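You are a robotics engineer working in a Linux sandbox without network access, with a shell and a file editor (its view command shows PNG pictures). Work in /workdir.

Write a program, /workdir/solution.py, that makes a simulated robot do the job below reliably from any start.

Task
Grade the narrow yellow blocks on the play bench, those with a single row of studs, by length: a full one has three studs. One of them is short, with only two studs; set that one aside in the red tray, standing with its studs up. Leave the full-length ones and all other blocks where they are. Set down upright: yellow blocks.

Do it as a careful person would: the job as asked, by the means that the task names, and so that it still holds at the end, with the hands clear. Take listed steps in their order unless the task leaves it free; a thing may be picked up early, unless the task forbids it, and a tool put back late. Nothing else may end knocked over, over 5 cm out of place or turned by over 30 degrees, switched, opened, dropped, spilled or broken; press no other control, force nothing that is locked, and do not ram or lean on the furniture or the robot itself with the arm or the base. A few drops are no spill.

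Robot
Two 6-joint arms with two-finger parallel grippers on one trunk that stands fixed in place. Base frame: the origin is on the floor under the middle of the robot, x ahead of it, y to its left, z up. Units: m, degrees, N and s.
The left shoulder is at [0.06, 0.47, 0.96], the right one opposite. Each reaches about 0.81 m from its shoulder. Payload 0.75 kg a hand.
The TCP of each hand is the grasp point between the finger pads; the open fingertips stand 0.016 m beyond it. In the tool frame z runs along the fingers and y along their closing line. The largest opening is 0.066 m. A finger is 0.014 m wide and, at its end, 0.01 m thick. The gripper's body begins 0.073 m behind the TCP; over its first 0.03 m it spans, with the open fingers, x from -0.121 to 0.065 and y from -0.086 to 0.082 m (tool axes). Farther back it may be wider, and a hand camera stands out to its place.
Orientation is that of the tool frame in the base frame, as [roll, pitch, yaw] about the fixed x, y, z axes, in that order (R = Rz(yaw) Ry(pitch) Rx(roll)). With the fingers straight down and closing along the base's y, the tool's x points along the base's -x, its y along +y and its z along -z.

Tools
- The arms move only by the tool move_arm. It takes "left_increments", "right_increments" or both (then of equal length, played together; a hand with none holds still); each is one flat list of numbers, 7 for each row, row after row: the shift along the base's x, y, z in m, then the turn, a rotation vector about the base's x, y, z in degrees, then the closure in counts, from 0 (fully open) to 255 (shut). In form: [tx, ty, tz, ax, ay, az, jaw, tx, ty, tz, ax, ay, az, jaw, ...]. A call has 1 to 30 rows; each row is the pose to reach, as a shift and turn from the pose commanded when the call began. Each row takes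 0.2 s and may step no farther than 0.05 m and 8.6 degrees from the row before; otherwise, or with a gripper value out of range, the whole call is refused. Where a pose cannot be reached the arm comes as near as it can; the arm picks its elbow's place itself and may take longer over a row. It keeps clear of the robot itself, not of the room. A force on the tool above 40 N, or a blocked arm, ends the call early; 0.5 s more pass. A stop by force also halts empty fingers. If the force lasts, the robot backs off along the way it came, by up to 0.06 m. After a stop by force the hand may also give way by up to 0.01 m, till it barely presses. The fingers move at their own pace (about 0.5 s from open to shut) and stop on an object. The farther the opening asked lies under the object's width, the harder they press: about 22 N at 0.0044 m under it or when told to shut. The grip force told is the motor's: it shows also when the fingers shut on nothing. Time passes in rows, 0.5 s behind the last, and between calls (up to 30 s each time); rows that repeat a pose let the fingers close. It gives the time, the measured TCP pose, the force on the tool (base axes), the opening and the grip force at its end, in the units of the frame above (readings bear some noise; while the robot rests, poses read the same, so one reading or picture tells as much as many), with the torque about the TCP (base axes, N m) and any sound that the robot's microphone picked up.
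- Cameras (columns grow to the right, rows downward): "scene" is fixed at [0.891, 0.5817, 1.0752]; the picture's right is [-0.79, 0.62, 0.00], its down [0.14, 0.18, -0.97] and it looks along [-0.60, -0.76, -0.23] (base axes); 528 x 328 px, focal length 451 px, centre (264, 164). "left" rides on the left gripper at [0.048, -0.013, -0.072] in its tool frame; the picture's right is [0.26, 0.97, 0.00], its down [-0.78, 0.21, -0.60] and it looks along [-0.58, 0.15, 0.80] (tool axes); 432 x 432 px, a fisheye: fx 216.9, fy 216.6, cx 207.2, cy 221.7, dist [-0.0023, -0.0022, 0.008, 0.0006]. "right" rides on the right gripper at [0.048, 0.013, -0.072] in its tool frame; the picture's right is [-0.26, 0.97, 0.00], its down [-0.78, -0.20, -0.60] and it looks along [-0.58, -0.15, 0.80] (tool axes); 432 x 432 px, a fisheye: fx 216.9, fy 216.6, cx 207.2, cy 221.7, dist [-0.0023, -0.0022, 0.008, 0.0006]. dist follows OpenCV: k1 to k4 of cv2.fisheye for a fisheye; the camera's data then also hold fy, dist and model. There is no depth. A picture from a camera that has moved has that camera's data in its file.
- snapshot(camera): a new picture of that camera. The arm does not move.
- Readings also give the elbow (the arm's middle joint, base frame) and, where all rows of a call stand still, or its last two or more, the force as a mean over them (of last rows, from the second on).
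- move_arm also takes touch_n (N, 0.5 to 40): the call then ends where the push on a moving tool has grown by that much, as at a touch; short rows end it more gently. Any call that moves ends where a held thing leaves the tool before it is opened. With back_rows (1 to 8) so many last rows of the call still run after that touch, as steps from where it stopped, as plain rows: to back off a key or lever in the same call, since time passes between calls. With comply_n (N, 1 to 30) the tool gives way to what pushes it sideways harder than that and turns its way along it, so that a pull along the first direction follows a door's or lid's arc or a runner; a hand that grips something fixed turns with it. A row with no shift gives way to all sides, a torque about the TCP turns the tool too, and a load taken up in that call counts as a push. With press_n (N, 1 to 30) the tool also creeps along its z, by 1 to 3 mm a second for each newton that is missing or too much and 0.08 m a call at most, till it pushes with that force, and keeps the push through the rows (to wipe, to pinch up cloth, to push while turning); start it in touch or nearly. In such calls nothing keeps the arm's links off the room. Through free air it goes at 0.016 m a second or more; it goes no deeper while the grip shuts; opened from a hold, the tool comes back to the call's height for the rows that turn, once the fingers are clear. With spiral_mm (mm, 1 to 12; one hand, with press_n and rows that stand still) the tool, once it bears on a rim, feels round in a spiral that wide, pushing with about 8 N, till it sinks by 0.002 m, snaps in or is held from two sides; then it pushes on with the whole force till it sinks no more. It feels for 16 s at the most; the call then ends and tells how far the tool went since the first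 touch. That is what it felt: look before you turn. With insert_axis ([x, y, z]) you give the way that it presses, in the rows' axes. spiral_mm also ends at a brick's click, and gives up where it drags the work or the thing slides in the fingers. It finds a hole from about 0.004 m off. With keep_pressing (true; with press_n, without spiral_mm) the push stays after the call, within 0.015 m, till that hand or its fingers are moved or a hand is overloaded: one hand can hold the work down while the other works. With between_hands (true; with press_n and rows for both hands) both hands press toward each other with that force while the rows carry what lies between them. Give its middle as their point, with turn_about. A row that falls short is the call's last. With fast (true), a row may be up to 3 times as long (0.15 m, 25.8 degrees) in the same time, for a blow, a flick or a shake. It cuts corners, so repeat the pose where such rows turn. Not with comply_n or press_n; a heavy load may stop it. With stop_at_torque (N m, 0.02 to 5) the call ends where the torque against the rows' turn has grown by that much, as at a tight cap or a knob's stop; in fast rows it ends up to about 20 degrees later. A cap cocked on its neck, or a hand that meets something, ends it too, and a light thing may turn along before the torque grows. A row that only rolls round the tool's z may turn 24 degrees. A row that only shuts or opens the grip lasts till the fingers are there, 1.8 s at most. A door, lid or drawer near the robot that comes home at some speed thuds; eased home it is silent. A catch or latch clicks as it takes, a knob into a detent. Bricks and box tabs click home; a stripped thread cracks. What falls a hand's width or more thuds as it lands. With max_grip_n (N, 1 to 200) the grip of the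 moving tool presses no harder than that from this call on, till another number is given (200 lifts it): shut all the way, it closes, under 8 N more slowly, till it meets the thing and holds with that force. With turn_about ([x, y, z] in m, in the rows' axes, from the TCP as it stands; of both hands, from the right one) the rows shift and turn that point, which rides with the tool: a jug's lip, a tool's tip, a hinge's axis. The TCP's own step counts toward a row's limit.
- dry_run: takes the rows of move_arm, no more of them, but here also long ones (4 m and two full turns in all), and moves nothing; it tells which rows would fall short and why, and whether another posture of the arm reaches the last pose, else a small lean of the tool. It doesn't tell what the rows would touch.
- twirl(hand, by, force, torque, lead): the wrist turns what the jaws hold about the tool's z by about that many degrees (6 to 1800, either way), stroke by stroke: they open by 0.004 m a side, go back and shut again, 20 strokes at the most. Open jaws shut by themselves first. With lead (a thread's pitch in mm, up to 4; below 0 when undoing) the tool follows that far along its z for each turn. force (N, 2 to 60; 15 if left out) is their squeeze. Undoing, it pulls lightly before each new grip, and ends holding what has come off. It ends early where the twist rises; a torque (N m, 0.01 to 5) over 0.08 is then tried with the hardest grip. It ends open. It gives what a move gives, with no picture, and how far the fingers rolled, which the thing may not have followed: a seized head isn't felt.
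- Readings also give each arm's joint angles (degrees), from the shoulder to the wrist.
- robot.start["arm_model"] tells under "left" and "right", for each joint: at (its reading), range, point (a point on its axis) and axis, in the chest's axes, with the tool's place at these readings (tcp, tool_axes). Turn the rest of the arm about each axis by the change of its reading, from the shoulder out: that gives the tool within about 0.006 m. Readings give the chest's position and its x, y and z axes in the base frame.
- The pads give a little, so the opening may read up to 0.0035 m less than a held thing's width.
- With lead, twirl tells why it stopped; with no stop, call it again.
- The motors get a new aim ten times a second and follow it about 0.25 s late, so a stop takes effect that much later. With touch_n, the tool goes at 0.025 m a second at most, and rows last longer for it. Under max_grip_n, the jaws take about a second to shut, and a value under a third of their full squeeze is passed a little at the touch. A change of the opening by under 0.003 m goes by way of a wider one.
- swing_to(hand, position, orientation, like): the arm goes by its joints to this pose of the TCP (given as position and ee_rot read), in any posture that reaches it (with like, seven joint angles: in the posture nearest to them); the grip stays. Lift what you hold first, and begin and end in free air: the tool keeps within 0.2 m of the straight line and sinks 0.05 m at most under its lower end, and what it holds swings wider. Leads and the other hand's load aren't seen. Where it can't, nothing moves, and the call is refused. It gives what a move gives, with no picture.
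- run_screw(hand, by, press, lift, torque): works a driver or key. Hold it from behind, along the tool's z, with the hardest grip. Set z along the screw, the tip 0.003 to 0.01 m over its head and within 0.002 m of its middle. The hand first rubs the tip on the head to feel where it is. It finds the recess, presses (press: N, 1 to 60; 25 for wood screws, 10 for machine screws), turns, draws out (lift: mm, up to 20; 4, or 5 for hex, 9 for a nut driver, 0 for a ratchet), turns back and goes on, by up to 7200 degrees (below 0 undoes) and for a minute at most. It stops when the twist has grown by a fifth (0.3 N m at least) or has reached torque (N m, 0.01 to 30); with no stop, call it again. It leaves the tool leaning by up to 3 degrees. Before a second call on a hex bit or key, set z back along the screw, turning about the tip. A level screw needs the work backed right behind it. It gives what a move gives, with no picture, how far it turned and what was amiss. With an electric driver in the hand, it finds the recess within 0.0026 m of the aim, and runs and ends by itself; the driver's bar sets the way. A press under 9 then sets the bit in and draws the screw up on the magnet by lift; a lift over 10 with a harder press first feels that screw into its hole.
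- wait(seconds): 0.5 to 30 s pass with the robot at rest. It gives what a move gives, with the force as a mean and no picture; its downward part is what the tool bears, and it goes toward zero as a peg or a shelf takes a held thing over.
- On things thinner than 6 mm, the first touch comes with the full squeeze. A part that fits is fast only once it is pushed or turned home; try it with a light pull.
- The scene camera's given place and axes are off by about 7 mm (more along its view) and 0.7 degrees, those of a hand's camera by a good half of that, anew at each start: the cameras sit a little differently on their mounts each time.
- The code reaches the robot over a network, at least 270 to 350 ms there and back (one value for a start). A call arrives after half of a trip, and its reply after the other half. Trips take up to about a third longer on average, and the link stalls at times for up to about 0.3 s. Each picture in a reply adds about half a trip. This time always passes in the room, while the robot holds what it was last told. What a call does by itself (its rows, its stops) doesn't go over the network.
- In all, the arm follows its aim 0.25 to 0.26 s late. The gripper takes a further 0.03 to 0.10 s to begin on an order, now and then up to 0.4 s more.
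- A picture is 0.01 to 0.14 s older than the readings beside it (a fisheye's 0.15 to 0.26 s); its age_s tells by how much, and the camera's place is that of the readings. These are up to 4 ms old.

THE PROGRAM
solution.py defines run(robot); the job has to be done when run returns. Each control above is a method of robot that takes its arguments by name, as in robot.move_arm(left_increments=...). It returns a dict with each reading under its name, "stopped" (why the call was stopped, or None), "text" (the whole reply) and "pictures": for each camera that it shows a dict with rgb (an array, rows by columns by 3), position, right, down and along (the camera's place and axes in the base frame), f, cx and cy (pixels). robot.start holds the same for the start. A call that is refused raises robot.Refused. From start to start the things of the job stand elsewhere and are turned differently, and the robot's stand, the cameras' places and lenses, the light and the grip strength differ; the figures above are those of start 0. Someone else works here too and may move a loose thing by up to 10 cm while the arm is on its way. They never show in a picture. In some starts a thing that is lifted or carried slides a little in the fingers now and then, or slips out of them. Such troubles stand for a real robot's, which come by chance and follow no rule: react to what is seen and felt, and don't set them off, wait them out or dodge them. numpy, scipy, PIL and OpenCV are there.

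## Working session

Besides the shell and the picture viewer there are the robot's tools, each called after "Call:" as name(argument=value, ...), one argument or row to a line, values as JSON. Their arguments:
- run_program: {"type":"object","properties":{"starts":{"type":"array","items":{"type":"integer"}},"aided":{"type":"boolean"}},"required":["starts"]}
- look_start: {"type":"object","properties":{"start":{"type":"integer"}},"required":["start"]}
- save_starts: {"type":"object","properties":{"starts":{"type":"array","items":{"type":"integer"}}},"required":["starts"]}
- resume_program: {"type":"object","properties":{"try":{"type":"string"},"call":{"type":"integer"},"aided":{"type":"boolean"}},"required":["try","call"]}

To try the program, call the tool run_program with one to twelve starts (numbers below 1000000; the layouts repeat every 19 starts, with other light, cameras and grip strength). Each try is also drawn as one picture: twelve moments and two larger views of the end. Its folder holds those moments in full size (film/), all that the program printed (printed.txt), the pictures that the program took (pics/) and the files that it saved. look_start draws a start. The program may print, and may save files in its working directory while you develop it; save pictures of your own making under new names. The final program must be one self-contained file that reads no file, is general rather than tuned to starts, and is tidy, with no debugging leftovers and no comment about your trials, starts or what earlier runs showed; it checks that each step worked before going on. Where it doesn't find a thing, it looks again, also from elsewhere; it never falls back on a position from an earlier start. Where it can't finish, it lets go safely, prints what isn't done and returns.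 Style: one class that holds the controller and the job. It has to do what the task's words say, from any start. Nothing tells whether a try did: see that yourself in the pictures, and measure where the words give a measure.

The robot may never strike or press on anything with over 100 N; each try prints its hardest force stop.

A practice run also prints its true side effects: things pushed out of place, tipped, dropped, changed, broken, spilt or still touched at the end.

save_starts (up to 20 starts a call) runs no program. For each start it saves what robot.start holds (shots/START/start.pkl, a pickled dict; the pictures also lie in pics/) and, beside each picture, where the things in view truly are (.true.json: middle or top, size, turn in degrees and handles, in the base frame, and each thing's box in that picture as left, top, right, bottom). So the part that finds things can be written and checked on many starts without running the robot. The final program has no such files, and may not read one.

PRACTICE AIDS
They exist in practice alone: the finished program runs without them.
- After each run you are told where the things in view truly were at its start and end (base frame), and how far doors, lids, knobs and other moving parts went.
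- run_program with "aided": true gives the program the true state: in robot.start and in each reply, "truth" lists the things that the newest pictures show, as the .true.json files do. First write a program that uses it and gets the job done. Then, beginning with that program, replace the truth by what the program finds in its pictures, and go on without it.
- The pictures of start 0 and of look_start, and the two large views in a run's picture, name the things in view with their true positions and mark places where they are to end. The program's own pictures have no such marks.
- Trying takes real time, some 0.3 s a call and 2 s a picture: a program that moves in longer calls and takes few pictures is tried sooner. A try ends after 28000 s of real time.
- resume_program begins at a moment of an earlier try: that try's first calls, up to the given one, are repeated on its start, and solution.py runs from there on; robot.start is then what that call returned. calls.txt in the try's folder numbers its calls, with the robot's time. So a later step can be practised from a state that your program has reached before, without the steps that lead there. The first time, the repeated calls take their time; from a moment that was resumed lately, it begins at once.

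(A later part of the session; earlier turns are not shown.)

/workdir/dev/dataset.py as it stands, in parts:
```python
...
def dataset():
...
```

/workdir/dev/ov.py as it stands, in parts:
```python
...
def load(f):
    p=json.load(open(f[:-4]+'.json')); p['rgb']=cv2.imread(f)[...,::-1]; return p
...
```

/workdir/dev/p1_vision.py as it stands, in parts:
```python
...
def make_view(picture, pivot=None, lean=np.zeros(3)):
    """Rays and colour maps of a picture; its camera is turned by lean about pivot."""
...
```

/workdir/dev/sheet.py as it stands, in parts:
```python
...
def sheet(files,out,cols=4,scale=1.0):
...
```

```bash
cd /workdir; ls; ls dev runs; cat dev/p1_vision.py
```

```text
dev
pics
runs
shots
solution.py
start0
dev:
base.py
calib.pkl
calib.py
col.py
dataset.py
fric.py
fric2.py
kin.py
m0.png
m1.png
m2.png
m3.png
mont.py
ov.py
p1_vision.py
shape.py
sheet.png
sheet.py
summ.py
t1.py
t1_0.pkl
t1_1.pkl
t1r.py
vis0.py
z.png

runs:
002_start8
003_start0
003_start11
003_start18
003_start7
"""Set the short (two-stud) narrow yellow block upright in the red tray."""
from types import SimpleNamespace

import cv2
import numpy as np
from scipy.optimize import least_squares
from scipy.spatial.transform import Rotation

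# Sizes in metres. Every look measures a thing's height anew, starting from BENCH_Z.
BENCH_Z = 0.76
PITCH = 0.033                   # stud spacing, and the width of a narrow block
BODY_HEIGHT = 0.0385
BLOCK_HEIGHT = 0.058
TRAY_HALF = np.array([0.095, 0.0775])
TRAY_HEIGHT = 0.05
TRAY_FLOOR = 0.004
WORK_AREA = np.array([[0.15, -0.85], [0.95, 0.65]])
UP = np.array([0.0, 0.0, 1.0])


# ---------------------------------------------------------------- geometry

def turn(axis, degrees):
    """Rotation matrix (or a stack of them) about one of the axes 'x', 'y', 'z'."""
    angles = np.radians(np.asarray(degrees, float))[..., None]
    return Rotation.from_rotvec(angles * np.eye(3)["xyz".index(axis)]).as_matrix()


def spin(rotvec_degrees):
    return Rotation.from_rotvec(rotvec_degrees, degrees=True).as_matrix()


def rotvec(matrix):
    return Rotation.from_matrix(matrix).as_rotvec(degrees=True)


def wrap(degrees):
    return (degrees + 180.0) % 360.0 - 180.0


def unit(vectors):
    return vectors / (np.linalg.norm(vectors, axis=-1, keepdims=True) + 1e-12)


def rounded_rectangle(half_x, half_y, radius, z, per_corner=5):
    quarter = np.repeat(np.arange(4), per_corner) * np.pi / 2
    angle = quarter + np.tile(np.linspace(0, np.pi / 2, per_corner), 4)
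    return np.column_stack([
        np.sign(np.cos(quarter + 0.7)) * (half_x - radius) + radius * np.cos(angle),
        np.sign(np.sin(quarter + 0.7)) * (half_y - radius) + radius * np.sin(angle),
        np.full(len(angle), z)])


def block_shape(length, width):
    """Convex parts of a block; origin in the middle of its base, x along it, z to the studs."""
    body = np.vstack([rounded_rectangle(length * PITCH / 2, width * PITCH / 2, 0.002, z, 2)
                      for z in (0.0, BODY_HEIGHT)])
    stud = np.vstack([rounded_rectangle(r, r, r - 0.002, z, 4) for r, z in
                      ((0.014, BODY_HEIGHT), (0.014, BLOCK_HEIGHT - 0.0025), (0.012, BLOCK_HEIGHT))])
    return [body] + [stud + [(i - (length - 1) / 2) * PITCH, (j - (width - 1) / 2) * PITCH, 0.0]
                     for i in range(length) for j in range(width)]


SHAPES = {
    "short": block_shape(2, 1),
    "full": block_shape(3, 1),
    "square": block_shape(2, 2),
    "wide": block_shape(4, 2),
    "tray": [np.vstack([rounded_rectangle(*TRAY_HALF, 0.019, z) for z in (TRAY_HEIGHT, 0.045)]),
             np.vstack([rounded_rectangle(*TRAY_HALF - 0.004, 0.015, TRAY_HEIGHT),
                        rounded_rectangle(*TRAY_HALF - 0.012, 0.012, 0.0)])],
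}
CORNERS = {kind: np.vstack(parts) for kind, parts in SHAPES.items()}
RESTS = {"upright": np.eye(3), "on its side": turn("x", 90),
         "on end": turn("y", 90), "upside down": turn("x", 180)}
YELLOW_KINDS = [("short", rest) for rest in RESTS] + [
    ("full", "upright"), ("full", "on its side"), ("square", "upright"), ("wide", "upright")]


def resting_pose(kind, rest, x, y, floor, yaw):
    """Pose of a thing whose outline is centred on (x, y), resting at the height floor."""
    corners = CORNERS[kind] @ RESTS[rest].T
    anchor = (corners.min(0) + corners.max(0)) / 2
    anchor[2] = corners[:, 2].min()
    heading = turn("z", yaw)
    place = np.stack(np.broadcast_arrays(x, y, floor), axis=-1)
    return place - heading @ anchor, heading @ RESTS[rest]


# ---------------------------------------------------------------- pictures

def disc(radius):
    return cv2.getStructuringElement(cv2.MORPH_ELLIPSE, (2 * radius + 1, 2 * radius + 1))


def grow(mask, radius):
    return cv2.dilate(mask.astype(np.uint8), disc(radius)) > 0


def lens_radius(picture, angle):
    """Distance from the picture's centre, in focal lengths, of a ray at this angle."""
    if picture.get("model") != "fisheye":
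        return np.tan(np.minimum(angle, 1.5))
    return angle * (1 + sum(k * angle ** (2 * i + 2) for i, k in enumerate(picture["dist"])))


def make_view(picture, pivot=None, lean=np.zeros(3)):
    """Rays and colour maps of a picture; its camera is turned by lean about pivot."""
    rows, columns = picture["rgb"].shape[:2]
    focal = np.array([picture["f"], picture.get("fy", picture["f"])])
    centre = np.array([picture["cx"], picture["cy"]]) - 0.5
    plane = (np.dstack(np.meshgrid(np.arange(columns), np.arange(rows))) - centre) / focal
    angles = np.linspace(0, 1.5, 1500)
    angle = np.interp(np.linalg.norm(plane, axis=2), lens_radius(picture, angles), angles)
    rays = np.dstack([unit(plane) * np.sin(angle)[..., None], np.cos(angle)])

    position = np.array(picture["position"], float)
    pivot = position if pivot is None else pivot
    axes = Rotation.from_matrix(np.column_stack([picture[k] for k in ("right", "down", "along")]))
    axes = spin(lean) @ axes.as_matrix()

    r, g, b = np.moveaxis(cv2.GaussianBlur(picture["rgb"].astype(np.float32), (0, 0), 0.6), 2, 0)
    yellow = (g - b) / (g + 8) - np.abs(r - g) / (r + 8) - 2 * np.maximum(g - r - 5, 0) / (g + 8)
    red = np.minimum((r - g) / (r + 8) - np.maximum(g - b, 0) / (g + 8), 0.35)
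    cool = np.maximum(g, b) - r > 0.25 * np.maximum(g, b) + 6
    # Fingers, and blue or green things, may hide an outline: they count neither for nor against it.
    hidden = (r - b < 0.3 * np.percentile(r - b, 80)) & (r < 200) | cool
    return SimpleNamespace(
        picture=picture, focal=focal, centre=centre, rays=rays @ axes.T, axes=axes, pivot=pivot,
        position=pivot + spin(lean) @ (position - pivot), hidden=hidden, cool=cool,
        level={"yellow": yellow, "red": red},
        mask={"yellow": (yellow > 0.52) & ~hidden, "red": (red > 0.1) & ~hidden})


def sample(view, image, points, outside):
    """What a map of the picture holds where these points appear."""
    local = unit((points - view.position) @ view.axes)
    radius = lens_radius(view.picture, np.arccos(np.clip(local[..., 2], 0, 1)))
    pixels = np.rint(unit(local[..., :2]) * radius[..., None] * view.focal + view.centre).astype(int)
    inside = (local[..., 2] > 0.1) & np.all((pixels >= 0) & (pixels < image.shape[::-1]), axis=-1)
    pixels[~inside] = 0
    return np.where(inside, image[pixels[..., 1], pixels[..., 0]], outside)


def outline_distance(kind, offset, rot, rays):
    """Signed angle from each ray to the outline of a thing at this offset from the camera."""
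    distance = np.full(len(rays), np.inf)
    for part in SHAPES[kind]:
        corners = unit(part @ rot.T + offset)
        middle = unit(corners.mean(0))
        across = unit(np.array([middle[2], 0.0, -middle[0]]))
        plane = corners @ np.column_stack([across, np.cross(middle, across)])
        plane /= np.maximum(corners @ middle, 0.05)[:, None]
        hull = corners[cv2.convexHull(plane.astype(np.float32), returnPoints=False).ravel()]
        normals = unit(np.cross(hull, np.roll(hull, -1, axis=0)))
        normals *= -np.sign(normals @ middle)[:, None]
        distance = np.minimum(distance, (rays @ normals.T).max(axis=1))
    return distance


def silhouette(view, kind, pos, rot):
    corners = unit(CORNERS[kind] @ rot.T + pos - view.position)
    middle = unit(corners.mean(0))
    inside = view.rays @ middle >= (corners @ middle).min()
    inside[inside] = outline_distance(kind, pos - view.position, rot, view.rays[inside]) < 0
    return inside


def blobs(mask, least):
    contours, _ = cv2.findContours(mask.astype(np.uint8), cv2.RETR_EXTERNAL, cv2.CHAIN_APPROX_NONE)
    return [cv2.drawContours(np.zeros(mask.shape, np.uint8), [c], -1, 1, -1) > 0
            for c in sorted(contours, key=cv2.contourArea, reverse=True) if cv2.contourArea(c) >= least]


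def edge_patch(view, colour, blob, ignore):
    """Pixels round a blob's edge, each with how much it belongs to the blob (0 to 1)."""
    size = np.sqrt(blob.sum())
    band = int(np.clip(size / 5, 5, 14))
    usable = ~grow(view.hidden | ignore, 1)
    zone = grow(blob, band) & grow(~blob, band) & usable
    around = zone & ~grow(blob, 2)
    edge = (blob & grow(~blob, 1) & usable).sum()
    if around.sum() < 20 or edge < 15:
        return None
    level = view.level[colour]
    high = np.median(level[blob])
    low = np.clip(np.median(level[around]), high - 0.55, high - 0.2)
    share = np.clip(2 * (level - low) / (high - low) - 0.5, 0, 1)
    share[~grow(~blob, 2)] = 1.0
    chosen = np.random.default_rng(0).permutation(np.flatnonzero(zone))[:1200]
    return SimpleNamespace(rays=view.rays.reshape(-1, 3)[chosen], share=share.ravel()[chosen],
                           weight=zone.sum() / len(chosen) / edge, size=size, edge=edge)


def edge_errors(view, patch, kind, pos, rot, blur, every=1):
    """Residuals whose norm is about the outline's mean error in pixels."""
    distance = outline_distance(kind, pos - view.position, rot, patch.rays[::every]) * view.focal[0]
    errors = 0.5 - 0.5 * np.tanh(distance / blur) - patch.share[::every]
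    return errors * np.sqrt(3 * blur * patch.weight * every)


def fit_outline(view, patch, kind, pose_of, start, prior, spread):
    """Parameters of pose_of that best match the patch, held near prior by spread."""
    def residuals(x, blur, every):
        return np.concatenate([6 * edge_errors(view, patch, kind, *pose_of(x), blur, every),
                               (x - prior) / spread])
    x = np.array(start, float)
    for blur, every in ((np.clip(patch.size / 12, 2.5, 8), 3), (1.2, 1)):
        result = least_squares(residuals, x, args=(blur, every), method="lm", ftol=2e-3, max_nfev=120)
        x = result.x
    return x, 2 * result.cost


def agreement(view, colour, blob, kind, pos, rot):
    """Overlap of a pose's silhouette with the blob, and the share of the thing in plain view."""
    drawn = silhouette(view, kind, pos, rot)
    known = ~grow(view.hidden | view.mask[colour] & ~blob, 1)
    overlap = (drawn & blob & known).sum() / max(((drawn | blob) & known).sum(), 1)
    return overlap, sample(view, known, CORNERS[kind] @ rot.T + pos, False).mean()


def fit_resting(view, patch, kind, rest, guess, lean_spread):
    """Place (x, y, floor, yaw) of a resting thing, with the lean of the camera that it implies."""
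    def pose_of(x):
        pos, rot = resting_pose(kind, rest, *x[:3] / 1000, x[3])
        back = spin([-x[4], -x[5], 0.0])
        return view.pivot + back @ (pos - view.pivot), back @ rot
    start = np.array([*np.multiply(guess[:3], 1000), guess[3], 0.0, 0.0])
    x, cost = fit_outline(view, patch, kind, pose_of, start, start,
                          np.array([200, 200, 10, 200, lean_spread, lean_spread]))
    pos, rot = resting_pose(kind, rest, *x[:3] / 1000, x[3])
    return SimpleNamespace(kind=kind, rest=rest, xy=x[:2] / 1000, floor=x[2] / 1000, yaw=x[3], pos=pos,
                           rot=rot, lean=np.array([x[4], x[5], 0.0]), cost=cost, shown=pose_of(x))


def where_on_bench(view, blob, height):
    """Where the middle of a blob lies, taken to be this high over the bench; None if far off."""
    ray = view.rays[blob].mean(0)
    if ray[2] > -0.1:
        return None
    xy = (view.position + ray * (BENCH_Z + height - view.position[2]) / ray[2])[:2]
    return xy if np.all((xy > WORK_AREA[0]) & (xy < WORK_AREA[1])) else None


def identify(view, colour, blob, kinds, lean_spread, ignore=False):
    """The (kind, rest) among kinds that explains a blob best, with its place; None if none does."""
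    patch = edge_patch(view, colour, blob, view.mask[colour] & ~blob | ignore)
    if patch is None:
        return None
    guesses = []
    for kind, rest in kinds:
        xy = where_on_bench(view, blob, np.ptp((CORNERS[kind] @ RESTS[rest].T)[:, 2]) * 0.55)
        if xy is None:
            return None
        yaws = np.arange(0, 180 if rest in ("upright", "upside down") else 360, 15)
        errors = np.array([np.linalg.norm(edge_errors(
            view, patch, kind, *resting_pose(kind, rest, *xy, BENCH_Z, yaw), patch.size / 12, 4))
            for yaw in yaws])
        dips = np.flatnonzero((errors <= np.roll(errors, 1)) & (errors <= np.roll(errors, -1)))
        guesses += [(errors[i], kind, rest, (*xy, BENCH_Z, yaws[i])) for i in dips]
    guesses.sort(key=lambda guess: guess[0])
    fits = sorted((fit_resting(view, patch, *guess[1:], lean_spread) for guess in guesses[:7]),
                  key=lambda fit: fit.cost)
    best = fits[0]
    best.rivals = {(fit.kind, fit.rest): fit.cost - best.cost for fit in fits[::-1]}
    best.overlap, best.seen = agreement(view, colour, blob & ~np.asarray(ignore), best.kind, *best.shown)
    best.size = patch.size
    return best
```

```bash
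cd /workdir; cat dev/dataset.py dev/t1.py dev/kin.py dev/base.py dev/sheet.py; cat solution.py | tail -80
```

```text
import pickle,glob,numpy as np
def dataset():
    for s in sorted(glob.glob('/workdir/shots/*'),key=lambda s:int(s.split('/')[-1])):
        import json
        st=pickle.load(open(s+'/start.pkl','rb')); T=json.load(open(s+'/pics/000_scene.true.json'))['things']
        for h,pic in st['pictures'].items():
            yield 's'+s.split('/')[-1],h,pic,(None if h=='scene' else np.array(st[h+'_position'])),T
    for f in sorted(glob.glob('/workdir/runs/00[23]_*/log.pkl')):
        log=pickle.load(open(f,'rb')); T=log[0][1]['truth']
        for i,e in enumerate(log):
            tag,r=e[:2]
            if tag=='shut':break
            if 'right_position' in r: last=r
            if tag=='start':continue
            for h,pic in r['pictures'].items():
                yield 'r'+f.split('start')[1].split('/')[0]+'_%d'%i,h,pic,(None if h=='scene' else np.array(last[h+'_position'])),T
import sys,time; sys.path.insert(0,'/workdir/dev')
from p1_vision import *; from dataset import *
np.set_printoptions(suppress=True,linewidth=180,formatter={'float':lambda x:'%5.1f'%x})
out=[]
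for k,(name,h,pic,tcp,T) in enumerate(dataset()):
    if k%2!=int(sys.argv[1]):continue
    t0=time.time(); v=make_view(pic,tcp); ls=.7 if h=='scene' else 4
    res=[]
    for b in blobs(v.mask['red'],600)[:2]:
        f=identify(v,'red',b,[('tray','upright')],ls)
        if f: res.append(f)
    for b in blobs(v.mask['yellow'],120):
        f=identify(v,'yellow',b,YELLOW_KINDS,ls)
        if f: res.append(f)
    out.append((name,h,T,res,time.time()-t0,v.position))
import pickle; pickle.dump(out,open('dev/t1_%s.pkl'%sys.argv[1],'wb'))
import numpy as np
from scipy.spatial.transform import Rotation as Rot
J=[0,1,3,4,5,6]
class Arm:
    def __init__(s,start,h):
        m=start['arm_model'][h]; c=np.array(start['chest position'])
        s.at=np.array(m['at'])[J]; s.pt=np.array(m['point'])[J]+c; s.ax=np.array(m['axis'])[J]; s.ax/=np.linalg.norm(s.ax,axis=1)[:,None]
        s.tcp=np.array(m['tcp'])+c; s.R0=Rot.from_matrix(np.array(m['tool_axes']).T).as_matrix(); s.range=np.array(m['range'])[J]
    def fk(s,q):
        R=np.eye(3);t=np.zeros(3);A=[];P=[]
        for i in range(6):
            A.append(R@s.ax[i]);P.append(R@s.pt[i]+t)
            Ri=Rot.from_rotvec(s.ax[i]*np.radians(q[i]-s.at[i])).as_matrix()
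            t=t+R@(s.pt[i]-Ri@s.pt[i]);R=R@Ri
        p=R@s.tcp+t;A=np.array(A);P=np.array(P)
        return p,R@s.R0,np.vstack([np.cross(A,p-P).T,A.T])
    def ik(s,p,R,q):
        q=np.array(q,float)
        for _ in range(60):
            p1,R1,Jm=s.fk(q)
            e=np.r_[p-p1,Rot.from_matrix(R@R1.T).as_rotvec()]
            if np.abs(e).max()<1e-6:break
            d=np.linalg.solve(Jm.T@Jm+1e-5*np.eye(6),Jm.T@e); d*=min(1,.3/np.abs(d).max())
            q+=np.degrees(d)
        return q,np.abs(e).max()
def pose(r,h): return np.array(r[h+'_position']),Rot.from_euler('xyz',r[h+'_ee_rot'],degrees=True).as_matrix()
def joints(r,h): return np.array(r[h+'_joint angles'])[J]
import numpy as np
from scipy.spatial.transform import Rotation as Rot
J=[0,1,3,4,5,6]
class Arm:
    def __init__(s,start,h):
        m=start['arm_model'][h]; c=np.array(start['chest position'])
        s.at=np.array(m['at'])[J]; s.pt=np.array(m['point'])[J]+c; s.ax=np.array(m['axis'])[J]; s.ax/=np.linalg.norm(s.ax,axis=1)[:,None]
        s.tcp=np.array(m['tcp'])+c; s.R0=Rot.from_matrix(np.array(m['tool_axes']).T).as_matrix(); s.range=np.array(m['range'])[J]
    def fk(s,q):
        R=np.eye(3);t=np.zeros(3);A=[];P=[]
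        for i in range(6):
            A.append(R@s.ax[i]);P.append(R@s.pt[i]+t)
            Ri=Rot.from_rotvec(s.ax[i]*np.radians(q[i]-s.at[i])).as_matrix()
            t=t+R@(s.pt[i]-Ri@s.pt[i]);R=R@Ri
        p=R@s.tcp+t;A=np.array(A);P=np.array(P)
        return p,R@s.R0,np.vstack([np.cross(A,p-P).T,A.T])
    def ik(s,p,R,q):
        q=np.array(q,float)
        for _ in range(60):
            p1,R1,Jm=s.fk(q)
            e=np.r_[p-p1,Rot.from_matrix(R@R1.T).as_rotvec()]
            if np.abs(e).max()<1e-6:break
            d=np.linalg.solve(Jm.T@Jm+1e-5*np.eye(6),Jm.T@e); d*=min(1,.3/np.abs(d).max())
            q+=np.degrees(d)
        return q,np.abs(e).max()
def pose(r,h): return np.array(r[h+'_position']),Rot.from_euler('xyz',r[h+'_ee_rot'],degrees=True).as_matrix()
def joints(r,h): return np.array(r[h+'_joint angles'])[J]
import pickle
def down(yaw, tilt=0):
    return (Rot.from_euler('z', yaw, degrees=True)*Rot.from_euler('y', -tilt, degrees=True)).as_matrix()@np.diag([-1.,1,-1])
class X:
    def __init__(s, robot):
        s.r=robot; s.last=robot.start; s.log=[('start',robot.start,None)]; s.jaw={'left':0,'right':0}
        s.arm={h:Arm(robot.start,h) for h in s.jaw}
        s.cmd={h:pose(robot.start,h) for h in s.jaw}
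    def cmdto(s,h,p,R,jaw=None,step=0.03,hold=0,tag='',**kw):
        if jaw is not None: s.jaw[h]=jaw
        p0,R0=s.cmd[h]
        d=np.array(p)-p0; w=Rot.from_matrix(R@R0.T).as_rotvec(degrees=True)
        n=int(min(30-hold,max(1,np.ceil(np.linalg.norm(d)/step),np.ceil(np.linalg.norm(w)/8))))
        rows=[]
        for k in list(range(1,n+1))+[n]*hold: rows+=list(d*k/n)+list(w*k/n)+[s.jaw[h]]
        r=s.r.move_arm(**{h+'_increments':[float(x) for x in rows]},**kw)
        s.cmd[h]=(np.array(p,float),R); s.last=r
        s.log.append((tag,r,(h,s.cmd[h])))
        if r['stopped']: print(tag,r['stopped'])
        return r
    def snap(s,c,tag=''):
        r=s.r.snapshot(camera=c); s.log.append((tag+'_'+c,r,None)); return r
    def feasible(s,h,p,R):
        p0,R0=s.cmd[h]; q=joints(s.last,h); w=Rot.from_matrix(R@R0.T).as_rotvec(); a=s.arm[h]
        for t in np.linspace(0,1,12)[1:]:
            q,e=a.ik(p0+(p-p0)*t,Rot.from_rotvec(w*t).as_matrix()@R0,q)
            if e>1e-4 or q[2]<22 or (q<a.range[:,0]+8).any() or (q>a.range[:,1]-8).any() or abs(q[4])<15: return False
        return True
import sys,cv2,numpy as np,glob,os
def sheet(files,out,cols=4,scale=1.0):
    ims=[]
    for f in files:
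        im=cv2.imread(f) if isinstance(f,str) else f
        if im.shape[1]!=432 and isinstance(f,str):
            im=cv2.resize(im,(432,int(im.shape[0]*432/im.shape[1]))); im=cv2.copyMakeBorder(im,0,432-im.shape[0],0,0,0)
        if isinstance(f,str): cv2.putText(im,os.path.basename(f)[:-4],(5,20),0,.6,(255,255,255),2)
        ims.append(cv2.resize(im,None,fx=scale,fy=scale,interpolation=cv2.INTER_AREA if scale<1 else cv2.INTER_CUBIC))
    while len(ims)%cols: ims.append(np.zeros_like(ims[0]))
    cv2.imwrite(out,np.vstack([np.hstack(ims[i:i+cols]) for i in range(0,len(ims),cols)]))
if __name__=='__main__':
    sheet(sys.argv[3:],'dev/sheet.png',int(sys.argv[1]),float(sys.argv[2]))
import numpy as np
from scipy.spatial.transform import Rotation as Rot
J=[0,1,3,4,5,6]
class Arm:
    def __init__(s,start,h):
        m=start['arm_model'][h]; c=np.array(start['chest position'])
        s.at=np.array(m['at'])[J]; s.pt=np.array(m['point'])[J]+c; s.ax=np.array(m['axis'])[J]; s.ax/=np.linalg.norm(s.ax,axis=1)[:,None]
        s.tcp=np.array(m['tcp'])+c; s.R0=Rot.from_matrix(np.array(m['tool_axes']).T).as_matrix(); s.range=np.array(m['range'])[J]
    def fk(s,q):
        R=np.eye(3);t=np.zeros(3);A=[];P=[]
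        for i in range(6):
            A.append(R@s.ax[i]);P.append(R@s.pt[i]+t)
            Ri=Rot.from_rotvec(s.ax[i]*np.radians(q[i]-s.at[i])).as_matrix()
            t=t+R@(s.pt[i]-Ri@s.pt[i]);R=R@Ri
        p=R@s.tcp+t;A=np.array(A);P=np.array(P)
        return p,R@s.R0,np.vstack([np.cross(A,p-P).T,A.T])
    def ik(s,p,R,q):
        q=np.array(q,float)
        for _ in range(60):
            p1,R1,Jm=s.fk(q)
            e=np.r_[p-p1,Rot.from_matrix(R@R1.T).as_rotvec()]
            if np.abs(e).max()<1e-6:break
            d=np.linalg.solve(Jm.T@Jm+1e-5*np.eye(6),Jm.T@e); d*=min(1,.3/np.abs(d).max())
            q+=np.degrees(d)
        return q,np.abs(e).max()
def pose(r,h): return np.array(r[h+'_position']),Rot.from_euler('xyz',r[h+'_ee_rot'],degrees=True).as_matrix()
def joints(r,h): return np.array(r[h+'_joint angles'])[J]
import pickle
def down(yaw, tilt=0):
    return (Rot.from_euler('z', yaw, degrees=True)*Rot.from_euler('y', -tilt, degrees=True)).as_matrix()@np.diag([-1.,1,-1])
class X:
    def __init__(s, robot):
        s.r=robot; s.last=robot.start; s.log=[('start',robot.start,None)]; s.jaw={'left':0,'right':0}
        s.arm={h:Arm(robot.start,h) for h in s.jaw}
        s.cmd={h:pose(robot.start,h) for h in s.jaw}
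    def cmdto(s,h,p,R,jaw=None,step=0.03,hold=0,tag='',**kw):
        if jaw is not None: s.jaw[h]=jaw
        p0,R0=s.cmd[h]
        d=np.array(p)-p0; w=Rot.from_matrix(R@R0.T).as_rotvec(degrees=True)
        n=int(min(30-hold,max(1,np.ceil(np.linalg.norm(d)/step),np.ceil(np.linalg.norm(w)/8))))
        rows=[]
        for k in list(range(1,n+1))+[n]*hold: rows+=list(d*k/n)+list(w*k/n)+[s.jaw[h]]
        r=s.r.move_arm(**{h+'_increments':[float(x) for x in rows]},**kw)
        s.cmd[h]=(np.array(p,float),R); s.last=r
        s.log.append((tag,r,(h,s.cmd[h])))
        if r['stopped']: print(tag,r['stopped'])
        return r
    def snap(s,c,tag=''):
        r=s.r.snapshot(camera=c); s.log.append((tag+'_'+c,r,None)); return r
    def feasible(s,h,p,R):
        p0,R0=s.cmd[h]; q=joints(s.last,h); w=Rot.from_matrix(R@R0.T).as_rotvec(); a=s.arm[h]
        for t in np.linspace(0,1,12)[1:]:
            q,e=a.ik(p0+(p-p0)*t,Rot.from_rotvec(w*t).as_matrix()@R0,q)
            if e>1e-4 or q[2]<22 or (q<a.range[:,0]+8).any() or (q>a.range[:,1]-8).any() or abs(q[4])<15: return False
        return True
def run(robot):
    x=X(robot); T=robot.start['truth']
    b=np.array(T[0]['centre']); tray=np.array(T[1]['top'])
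    rng=np.random.default_rng(int(abs(b[0]*1000+tray[1]*1e5)))
    park={'left':np.array([.28,.45,1.06]),'right':np.array([.28,-.45,1.06])}
    x.cmdto('left',park['left'],down(0),tag='park')
    for h in ('right','left'):
        n=0
        for _ in range(3000):
            c=b if rng.random()<(.7 if h=='right' else .4) else tray
            yaw=rng.uniform(-50,110)*(1 if h=='right' else -1); tilt=rng.choice([0,0,15,30,40])
            R=down(yaw,tilt); p=np.r_[c[:2],.79]-R[:,2]*rng.uniform(.08,.25)+rng.normal(0,.015,3)
            if p[2]<.885 or p[0]<.25 or not x.feasible(h,p,R): continue
            x.cmdto(h,p,R,tag='view',hold=int(rng.choice([0,2]))); x.snap(h,'view')
            if n%3==0:
                x.log.append(('wait',robot.wait(seconds=1.0),(h,x.cmd[h])))
                for dz in [.004]*5+[-.004]*8:
                    if x.feasible(h,x.cmd[h][0]+[0,0,dz],R): x.cmdto(h,x.cmd[h][0]+[0,0,dz],R,tag='step')
            n+=1
            if n==9:break
        x.cmdto(h,x.cmd[h][0]*[1,1,0]+[-.03,0,1.0],x.cmd[h][1],tag='up')
        x.cmdto(h,park[h],down(0),tag='park')
    x.snap('scene')
    pickle.dump(x.log,open('log.pkl','wb'))
```

```bash
cd /workdir; cat dev/fric2.py dev/t1r.py; python3 -c "
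import pickle
st=pickle.load(open('shots/0/start.pkl','rb'))
print(st.keys()); print(st['arm_model']); print(st['text'])
import json; print(json.dumps(json.load(open('shots/0/pics/000_scene.true.json')))[:2500])
"
```

```text
import sys; sys.path.insert(0,'/workdir/dev')
from kin import *; import pickle,glob
from scipy.optimize import least_squares
np.set_printoptions(precision=2,suppress=True,linewidth=180,formatter={'float':lambda x:'%5.2f'%x})
for f in sorted(glob.glob('runs/003_*/log.pkl')):
  log=pickle.load(open(f,'rb')); st=log[0][1]
  for h in ('right','left'):
    a=Arm(st,h); prev=pose(st,h); q0=joints(st,h); qprev=q0; seq=[]
    for tag,r,c in log:
        if c is None or c[0]!=h: continue
        p,R=pose(r,h); q,_=a.ik(p,R,joints(r,h))
        w=Rot.from_matrix(c[1][1]@prev[1].T).as_rotvec(); path=[]
        for t in np.linspace(0,1,9)[1:] if tag!='step' else [1]:
            qprev,_=a.ik(prev[0]+(c[1][0]-prev[0])*t,Rot.from_rotvec(w*t).as_matrix()@prev[1],qprev); path.append(qprev)
        prev=c[1]; Jm=a.fk(q)[2]
        seq.append((path,q,np.linalg.inv(Jm),Jm,R@pose(st,h)[1].T,tag))
    def res(x,cart=False):
        hh=x[:6]; s=q0.copy(); out=[]
        for path,q,Ji,Jm,Rr,tag in seq:
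            for qc in path: s=np.clip(s,qc-hh,qc+hh)
            e=s+np.degrees(Ji@np.r_[x[6:9]/1000,Rr@np.radians(x[9:12])])+np.r_[0,x[12:15][:2],0,x[14],0]-q
            out.append(Jm@np.radians(e)*[1000,1000,1000,57*3,57*3,57*3])
        return np.array(out).ravel()
    o=least_squares(res,np.r_[[.5]*6,[0]*9],loss='soft_l1')
    r=res(o.x).reshape(-1,6)/[1,1,1,3,3,3]
    print(f[5:16],h,'h',o.x[:6],'off',o.x[6:12],'sag',o.x[12:],'rms',r.std(0))
import sys; sys.path.insert(0,'/workdir/dev')
from p1_vision import *; import pickle
np.set_printoptions(suppress=True,linewidth=180,formatter={'float':lambda x:'%5.1f'%x})
out=sum((pickle.load(open(f'dev/t1_{i}.pkl','rb')) for i in (0,1)),[])
print('time',np.percentile([o[4] for o in out],[50,90,100]))
tp=[];fp=[];tr=[];trf=[];miss=[]
for name,h,T,res,dt,cp in sorted(out,key=lambda o:o[0]):
    b=np.array(T[0]['centre'][:2]); t=np.array(T[1]['top'][:2])
    for f in res:
        if f.kind=='tray':
            e=np.linalg.norm(f.xy-t)
            (tr if e<.06 else trf).append((name,h,e*1000,wrap(2*(f.yaw-T[1]['yaw']))/2,f.overlap,f.seen,f.cost,f.floor,f.lean))
        else:
            e=np.linalg.norm(f.xy-b)
            if e<.06:
                (tp if (f.kind,f.rest)==('short','upright') else miss).append((name,h,e*1000,wrap(2*(f.yaw-T[0]['yaw']))/2,f.overlap,f.seen,f.cost,f.size,f.kind,f.rest))
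            elif f.kind=='short': fp.append((name,h,f.xy.round(2).tolist(),f.rest,round(f.overlap,2),round(f.seen,2),round(f.cost),round(f.size)))
def pc(L,i): return np.percentile([abs(x[i]) for x in L],[0,5,25,50,75,95,100]).round(2).tolist()
for nm,L in (('block',tp),('tray',tr)):
    print(nm,len(L))
    for i,n in enumerate(['err','yaw','overlap','seen','cost'],2): print('  ',n,pc(L,i))
print('tray false',len(trf),sorted([(round(x[4],2),round(x[6])) for x in trf])[-6:])
print('tray poor',[(x[0],x[1],round(x[2]),round(x[3]),round(x[4],2),round(x[5],2),round(x[6])) for x in tr if x[4]<.93 or abs(x[3])>10])
print('miss',[(x[0],x[1],round(x[4],2),round(x[5],2),round(x[6]),round(x[7]),x[8],x[9]) for x in miss if x[5]>.7],len(miss))
print('fp',len(fp)); 
for x in fp:
    if x[4]>.82 and x[5]>.85: print('  ',x)
print('scene',[(x[0],round(x[2]),round(x[3]),round(x[4],2),round(x[6])) for x in tp if x[1]=='scene'])
print('scene tray',[(x[0],round(x[2]),round(x[3]),round(x[4],2),round(x[6])) for x in tr if x[1]=='scene'])
for x in sorted(tr,key=lambda x:(x[0].split('_')[0],x[1])):
    if x[0][0]=='r' and x[1]=='left' and x[0][1] in '71' and x[5]>.6: print(x[0],'%.0f %.1f ov %.2f seen %.2f cost %.0f z %.3f'%x[2:8],x[8][:2])
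dict_keys(['stopped', 'text', 'clock', 'left_position', 'left_ee_rot', 'left_wrist_force', 'left_ft_torque', 'left_gripper_width', 'left_finger_force', 'left_joint angles', 'left_elbow', 'right_position', 'right_ee_rot', 'right_wrist_force', 'right_ft_torque', 'right_gripper_width', 'right_finger_force', 'right_joint angles', 'right_elbow', 'chest position', 'chest axes', 'pictures', 'arm_model'])
{'left': {'at': [50.72, 10.68, 0.0, 76.83, 0.08, 93.21, 50.6], 'range': [[-175.0, 175.0], [-104.0, 70.0], [0.0, 0.0], [2.0, 178.0], [-175.0, 175.0], [-105.0, 126.0], [-175.0, 175.0]], 'point': [[0.06, 0.47, -0.048], [0.06, 0.47, 0.0], [0.06, 0.47, 0.0], [0.1323, 0.3817, 0.2838], [0.2588, 0.227, 0.2925], [0.322, 0.1497, 0.2968], [0.3211, 0.1506, 0.1921]], 'axis': [[0.0, 0.0, -1.0], [0.7741, 0.6331, 0.0], [0.0, 0.0, 0.0], [0.7741, 0.6331, 0.0], [-0.6325, 0.7733, -0.0435], [0.7741, 0.6331, -0.0013], [0.0089, -0.0088, 0.9999]], 'slides': [False, False, False, False, False, False, False], 'tcp': [0.3203, 0.1514, 0.0971], 'tool_axes': [[-1.0, 0.0014, 0.0082], [0.0014, 1.0, 0.0088], [-0.0081, 0.0088, -0.9999]]}, 'right': {'at': [50.7, 10.07, 0.0, 75.58, -0.07, 95.12, 50.52], 'range': [[-175.0, 175.0], [-104.0, 70.0], [0.0, 0.0], [2.0, 178.0], [-175.0, 175.0], [-105.0, 126.0], [-175.0, 175.0]], 'point': [[0.06, -0.47, -0.0481], [0.06, -0.47, 0.0], [0.06, -0.47, 0.0], [0.1304, -0.384, 0.285], [0.2567, -0.2297, 0.3001], [0.3198, -0.1526, 0.3077], [0.319, -0.1537, 0.203]], 'axis': [[0.0, 0.0, 1.0], [-0.7739, 0.6334, 0.0], [0.0, 0.0, 0.0], [-0.7739, 0.6334, 0.0], [0.6315, 0.7716, 0.0759], [-0.7738, 0.6334, -0.0012], [-0.0076, -0.0111, -0.9999]], 'slides': [False, False, False, False, False, False, False], 'tcp': [0.3184, -0.1548, 0.108], 'tool_axes': [[-1.0, -0.0022, 0.0068], [-0.0023, 0.9999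, -0.0111], [-0.0068, -0.0111, -0.9999]]}}
clock: 0.0
left_position: [0.3204, 0.1513, 1.0571]
left_ee_rot: [179.5, -0.5, 179.9]
left_wrist_force: [0.2, 0.6, 0.4]
left_ft_torque: [0.04, 0.03, 0.0]
left_gripper_width: 0.0659
left_finger_force: 0.0
left_joint angles: [50.7, 10.7, 0.0, 76.8, 0.1, 93.2, 50.6]
left_elbow: [0.1322, 0.3834, 1.246]
right_position: [0.3182, -0.155, 1.0679]
right_ee_rot: [-179.4, -0.4, -179.9]
right_wrist_force: [-0.3, 0.2, -0.8]
right_ft_torque: [0.03, -0.02, 0.03]
right_gripper_width: 0.0659
right_finger_force: 0.0
right_joint angles: [50.7, 10.1, 0.0, 75.6, -0.1, 95.1, 50.5]
right_elbow: [0.1315, -0.3858, 1.2451]
chest position: [0.0, 0.0, 0.9599]
chest axes: [[1.0, -0.0002, 0.0], [0.0002, 1.0, 0.0], [0.0, 0.0, 1.0]]
{"time_s": 0.0, "things": [{"name": "two-stud block", "centre": [0.53, -0.188, 0.789], "size": [0.066, 0.033, 0.058], "yaw": -113.0, "tilt": 0, "foot_top_z": [0.76, 0.818], "box": [155, 187, 175, 226]}, {"name": "tray red", "top": [0.562, 0.138, 0.764], "size": [0.17, 0.135], "yaw": 165.0}, {"name": "sorting tray", "centre": [0.562, 0.138, 0.785], "size": [0.19, 0.155, 0.05], "yaw": 165.0, "tilt": 0, "foot_top_z": [0.76, 0.81], "box": [169, 228, 344, 328]}, {"name": "three-stud block", "centre": [0.605, -0.34, 0.789], "size": [0.099, 0.033, 0.058], "yaw": -90.0, "tilt": 0, "foot_top_z": [0.76, 0.818], "box": [83, 177, 116, 216]}]}
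```

View /workdir/start0/pics/000_scene.png

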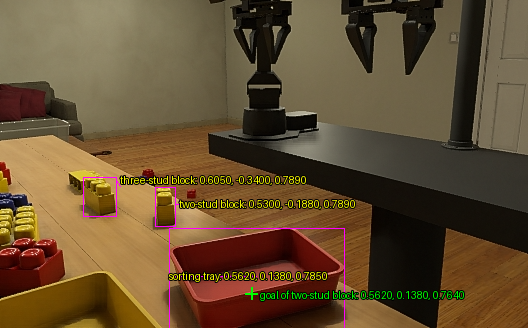

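```bash
cd /workdir; export OMP_NUM_THREADS=1; cat > dev/t2.py <<'E'
import sys,time; sys.path.insert(0,'/workdir/dev')
from p1_vision import *; from dataset import *
ims=[]
for name,h,pic,tcp,T in dataset():
    if h!='scene' or name[0]!='s': continue
    v=make_view(pic,tcp)
    c=np.array(T[0]['centre']); l=(c-v.position)@v.axes; px=l[:2]/l[2]*v.focal+v.centre
    x,y=np.rint(px).astype(int)
    im=pic['rgb'][...,::-1].copy(); 
    pad=lambda a:cv2.copyMakeBorder(a,50,50,50,50,0)[y:y+100,x:x+100]
    big=cv2.resize(pad(im),None,fx=2,fy=2,interpolation=cv2.INTER_CUBIC)
    m=cv2.resize(pad((v.mask['yellow']*255+v.hidden*90).astype(np.uint8)),None,fx=2,fy=2,interpolation=0)
    cv2.putText(big,name,(3,14),0,.5,(255,255,255),1)
    ims.append(np.vstack([big,np.dstack([m]*3)]))
while len(ims)%7: ims.append(ims[0]*0)
cv2.imwrite('dev/sheet.png',np.vstack([np.hstack(ims[i:i+7]) for i in range(0,len(ims),7)]))
E
python3 dev/t2.py
```

```text
(no output)
```

View /workdir/dev/sheet.png

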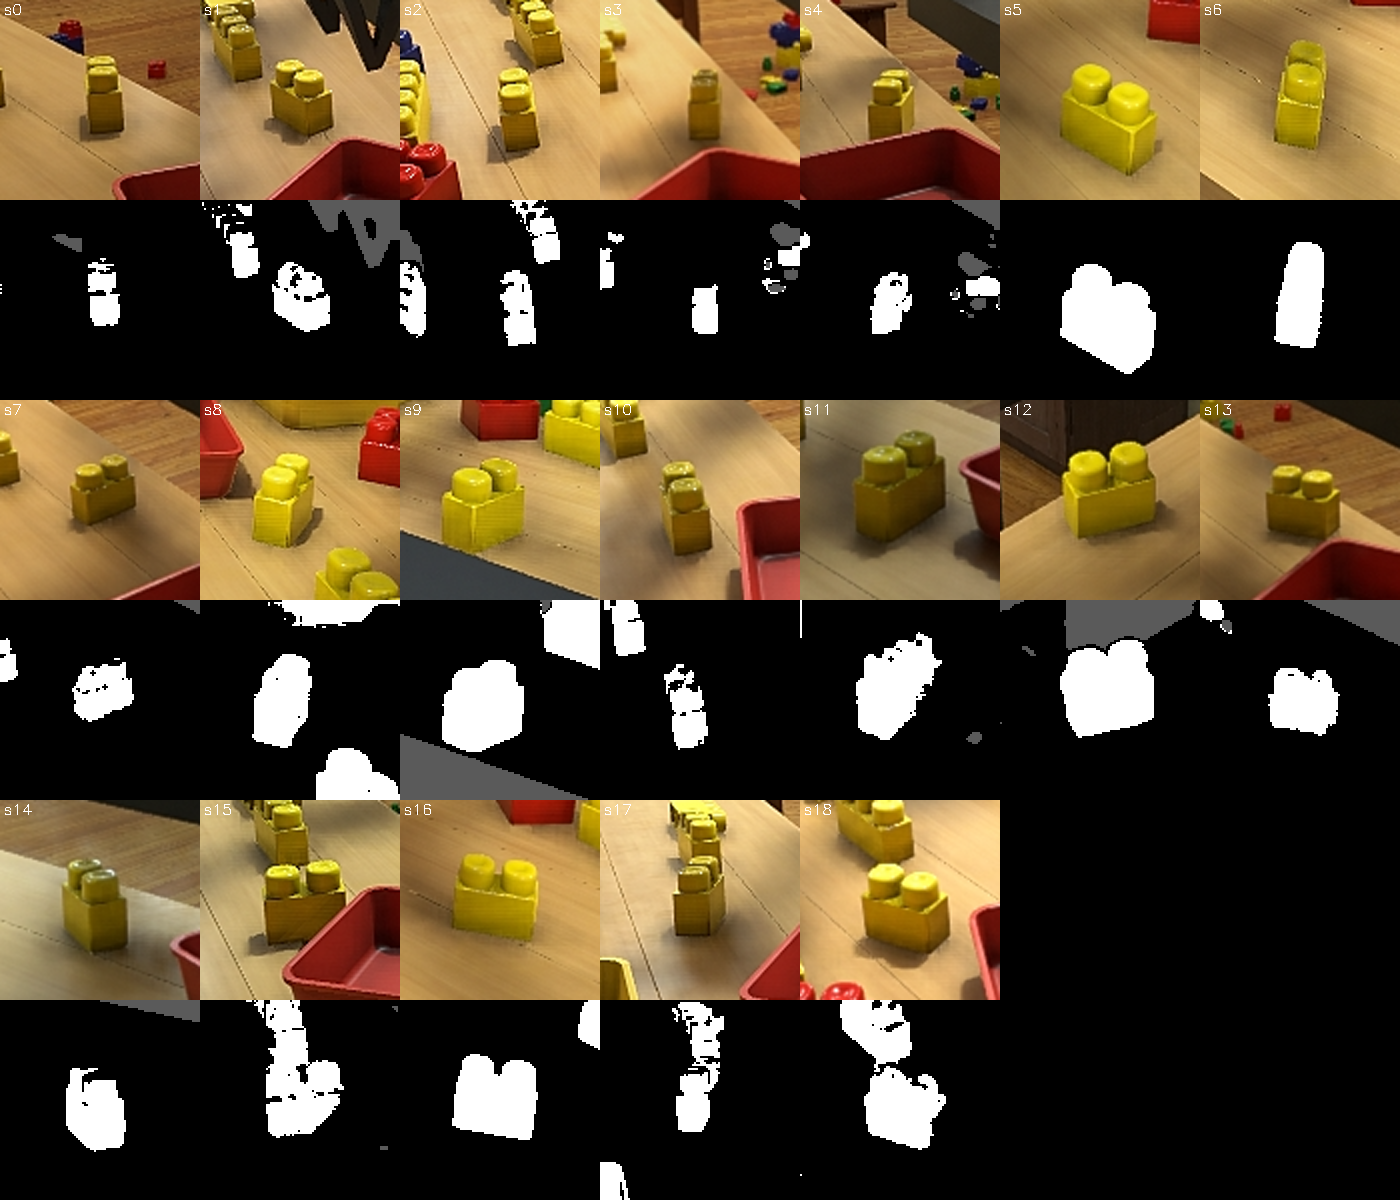

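```bash
cd /workdir; ls runs/002_start8/pics/*.png | head -30; python3 dev/sheet.py 4 0.85 $(ls runs/002_start8/pics/*right.png | tail -8) shots/0/pics/000_right.png shots/11/pics/000_right.png shots/11/pics/000_left.png shots/3/pics/000_right.png
```

```text
runs/002_start8/pics/000_left.png
runs/002_start8/pics/000_right.png
runs/002_start8/pics/000_scene.png
runs/002_start8/pics/002_right.png
runs/002_start8/pics/007_right.png
runs/002_start8/pics/010_right.png
runs/002_start8/pics/011_scene.png
runs/002_start8/pics/012_left.png
runs/002_start8/pics/014_right.png
runs/002_start8/pics/015_scene.png
runs/002_start8/pics/017_right.png
runs/002_start8/pics/020_right.png
runs/002_start8/pics/021_scene.png
runs/002_start8/pics/022_left.png
runs/002_start8/pics/027_right.png
runs/002_start8/pics/029_right.png
runs/002_start8/pics/030_scene.png
runs/002_start8/pics/033_right.png
```

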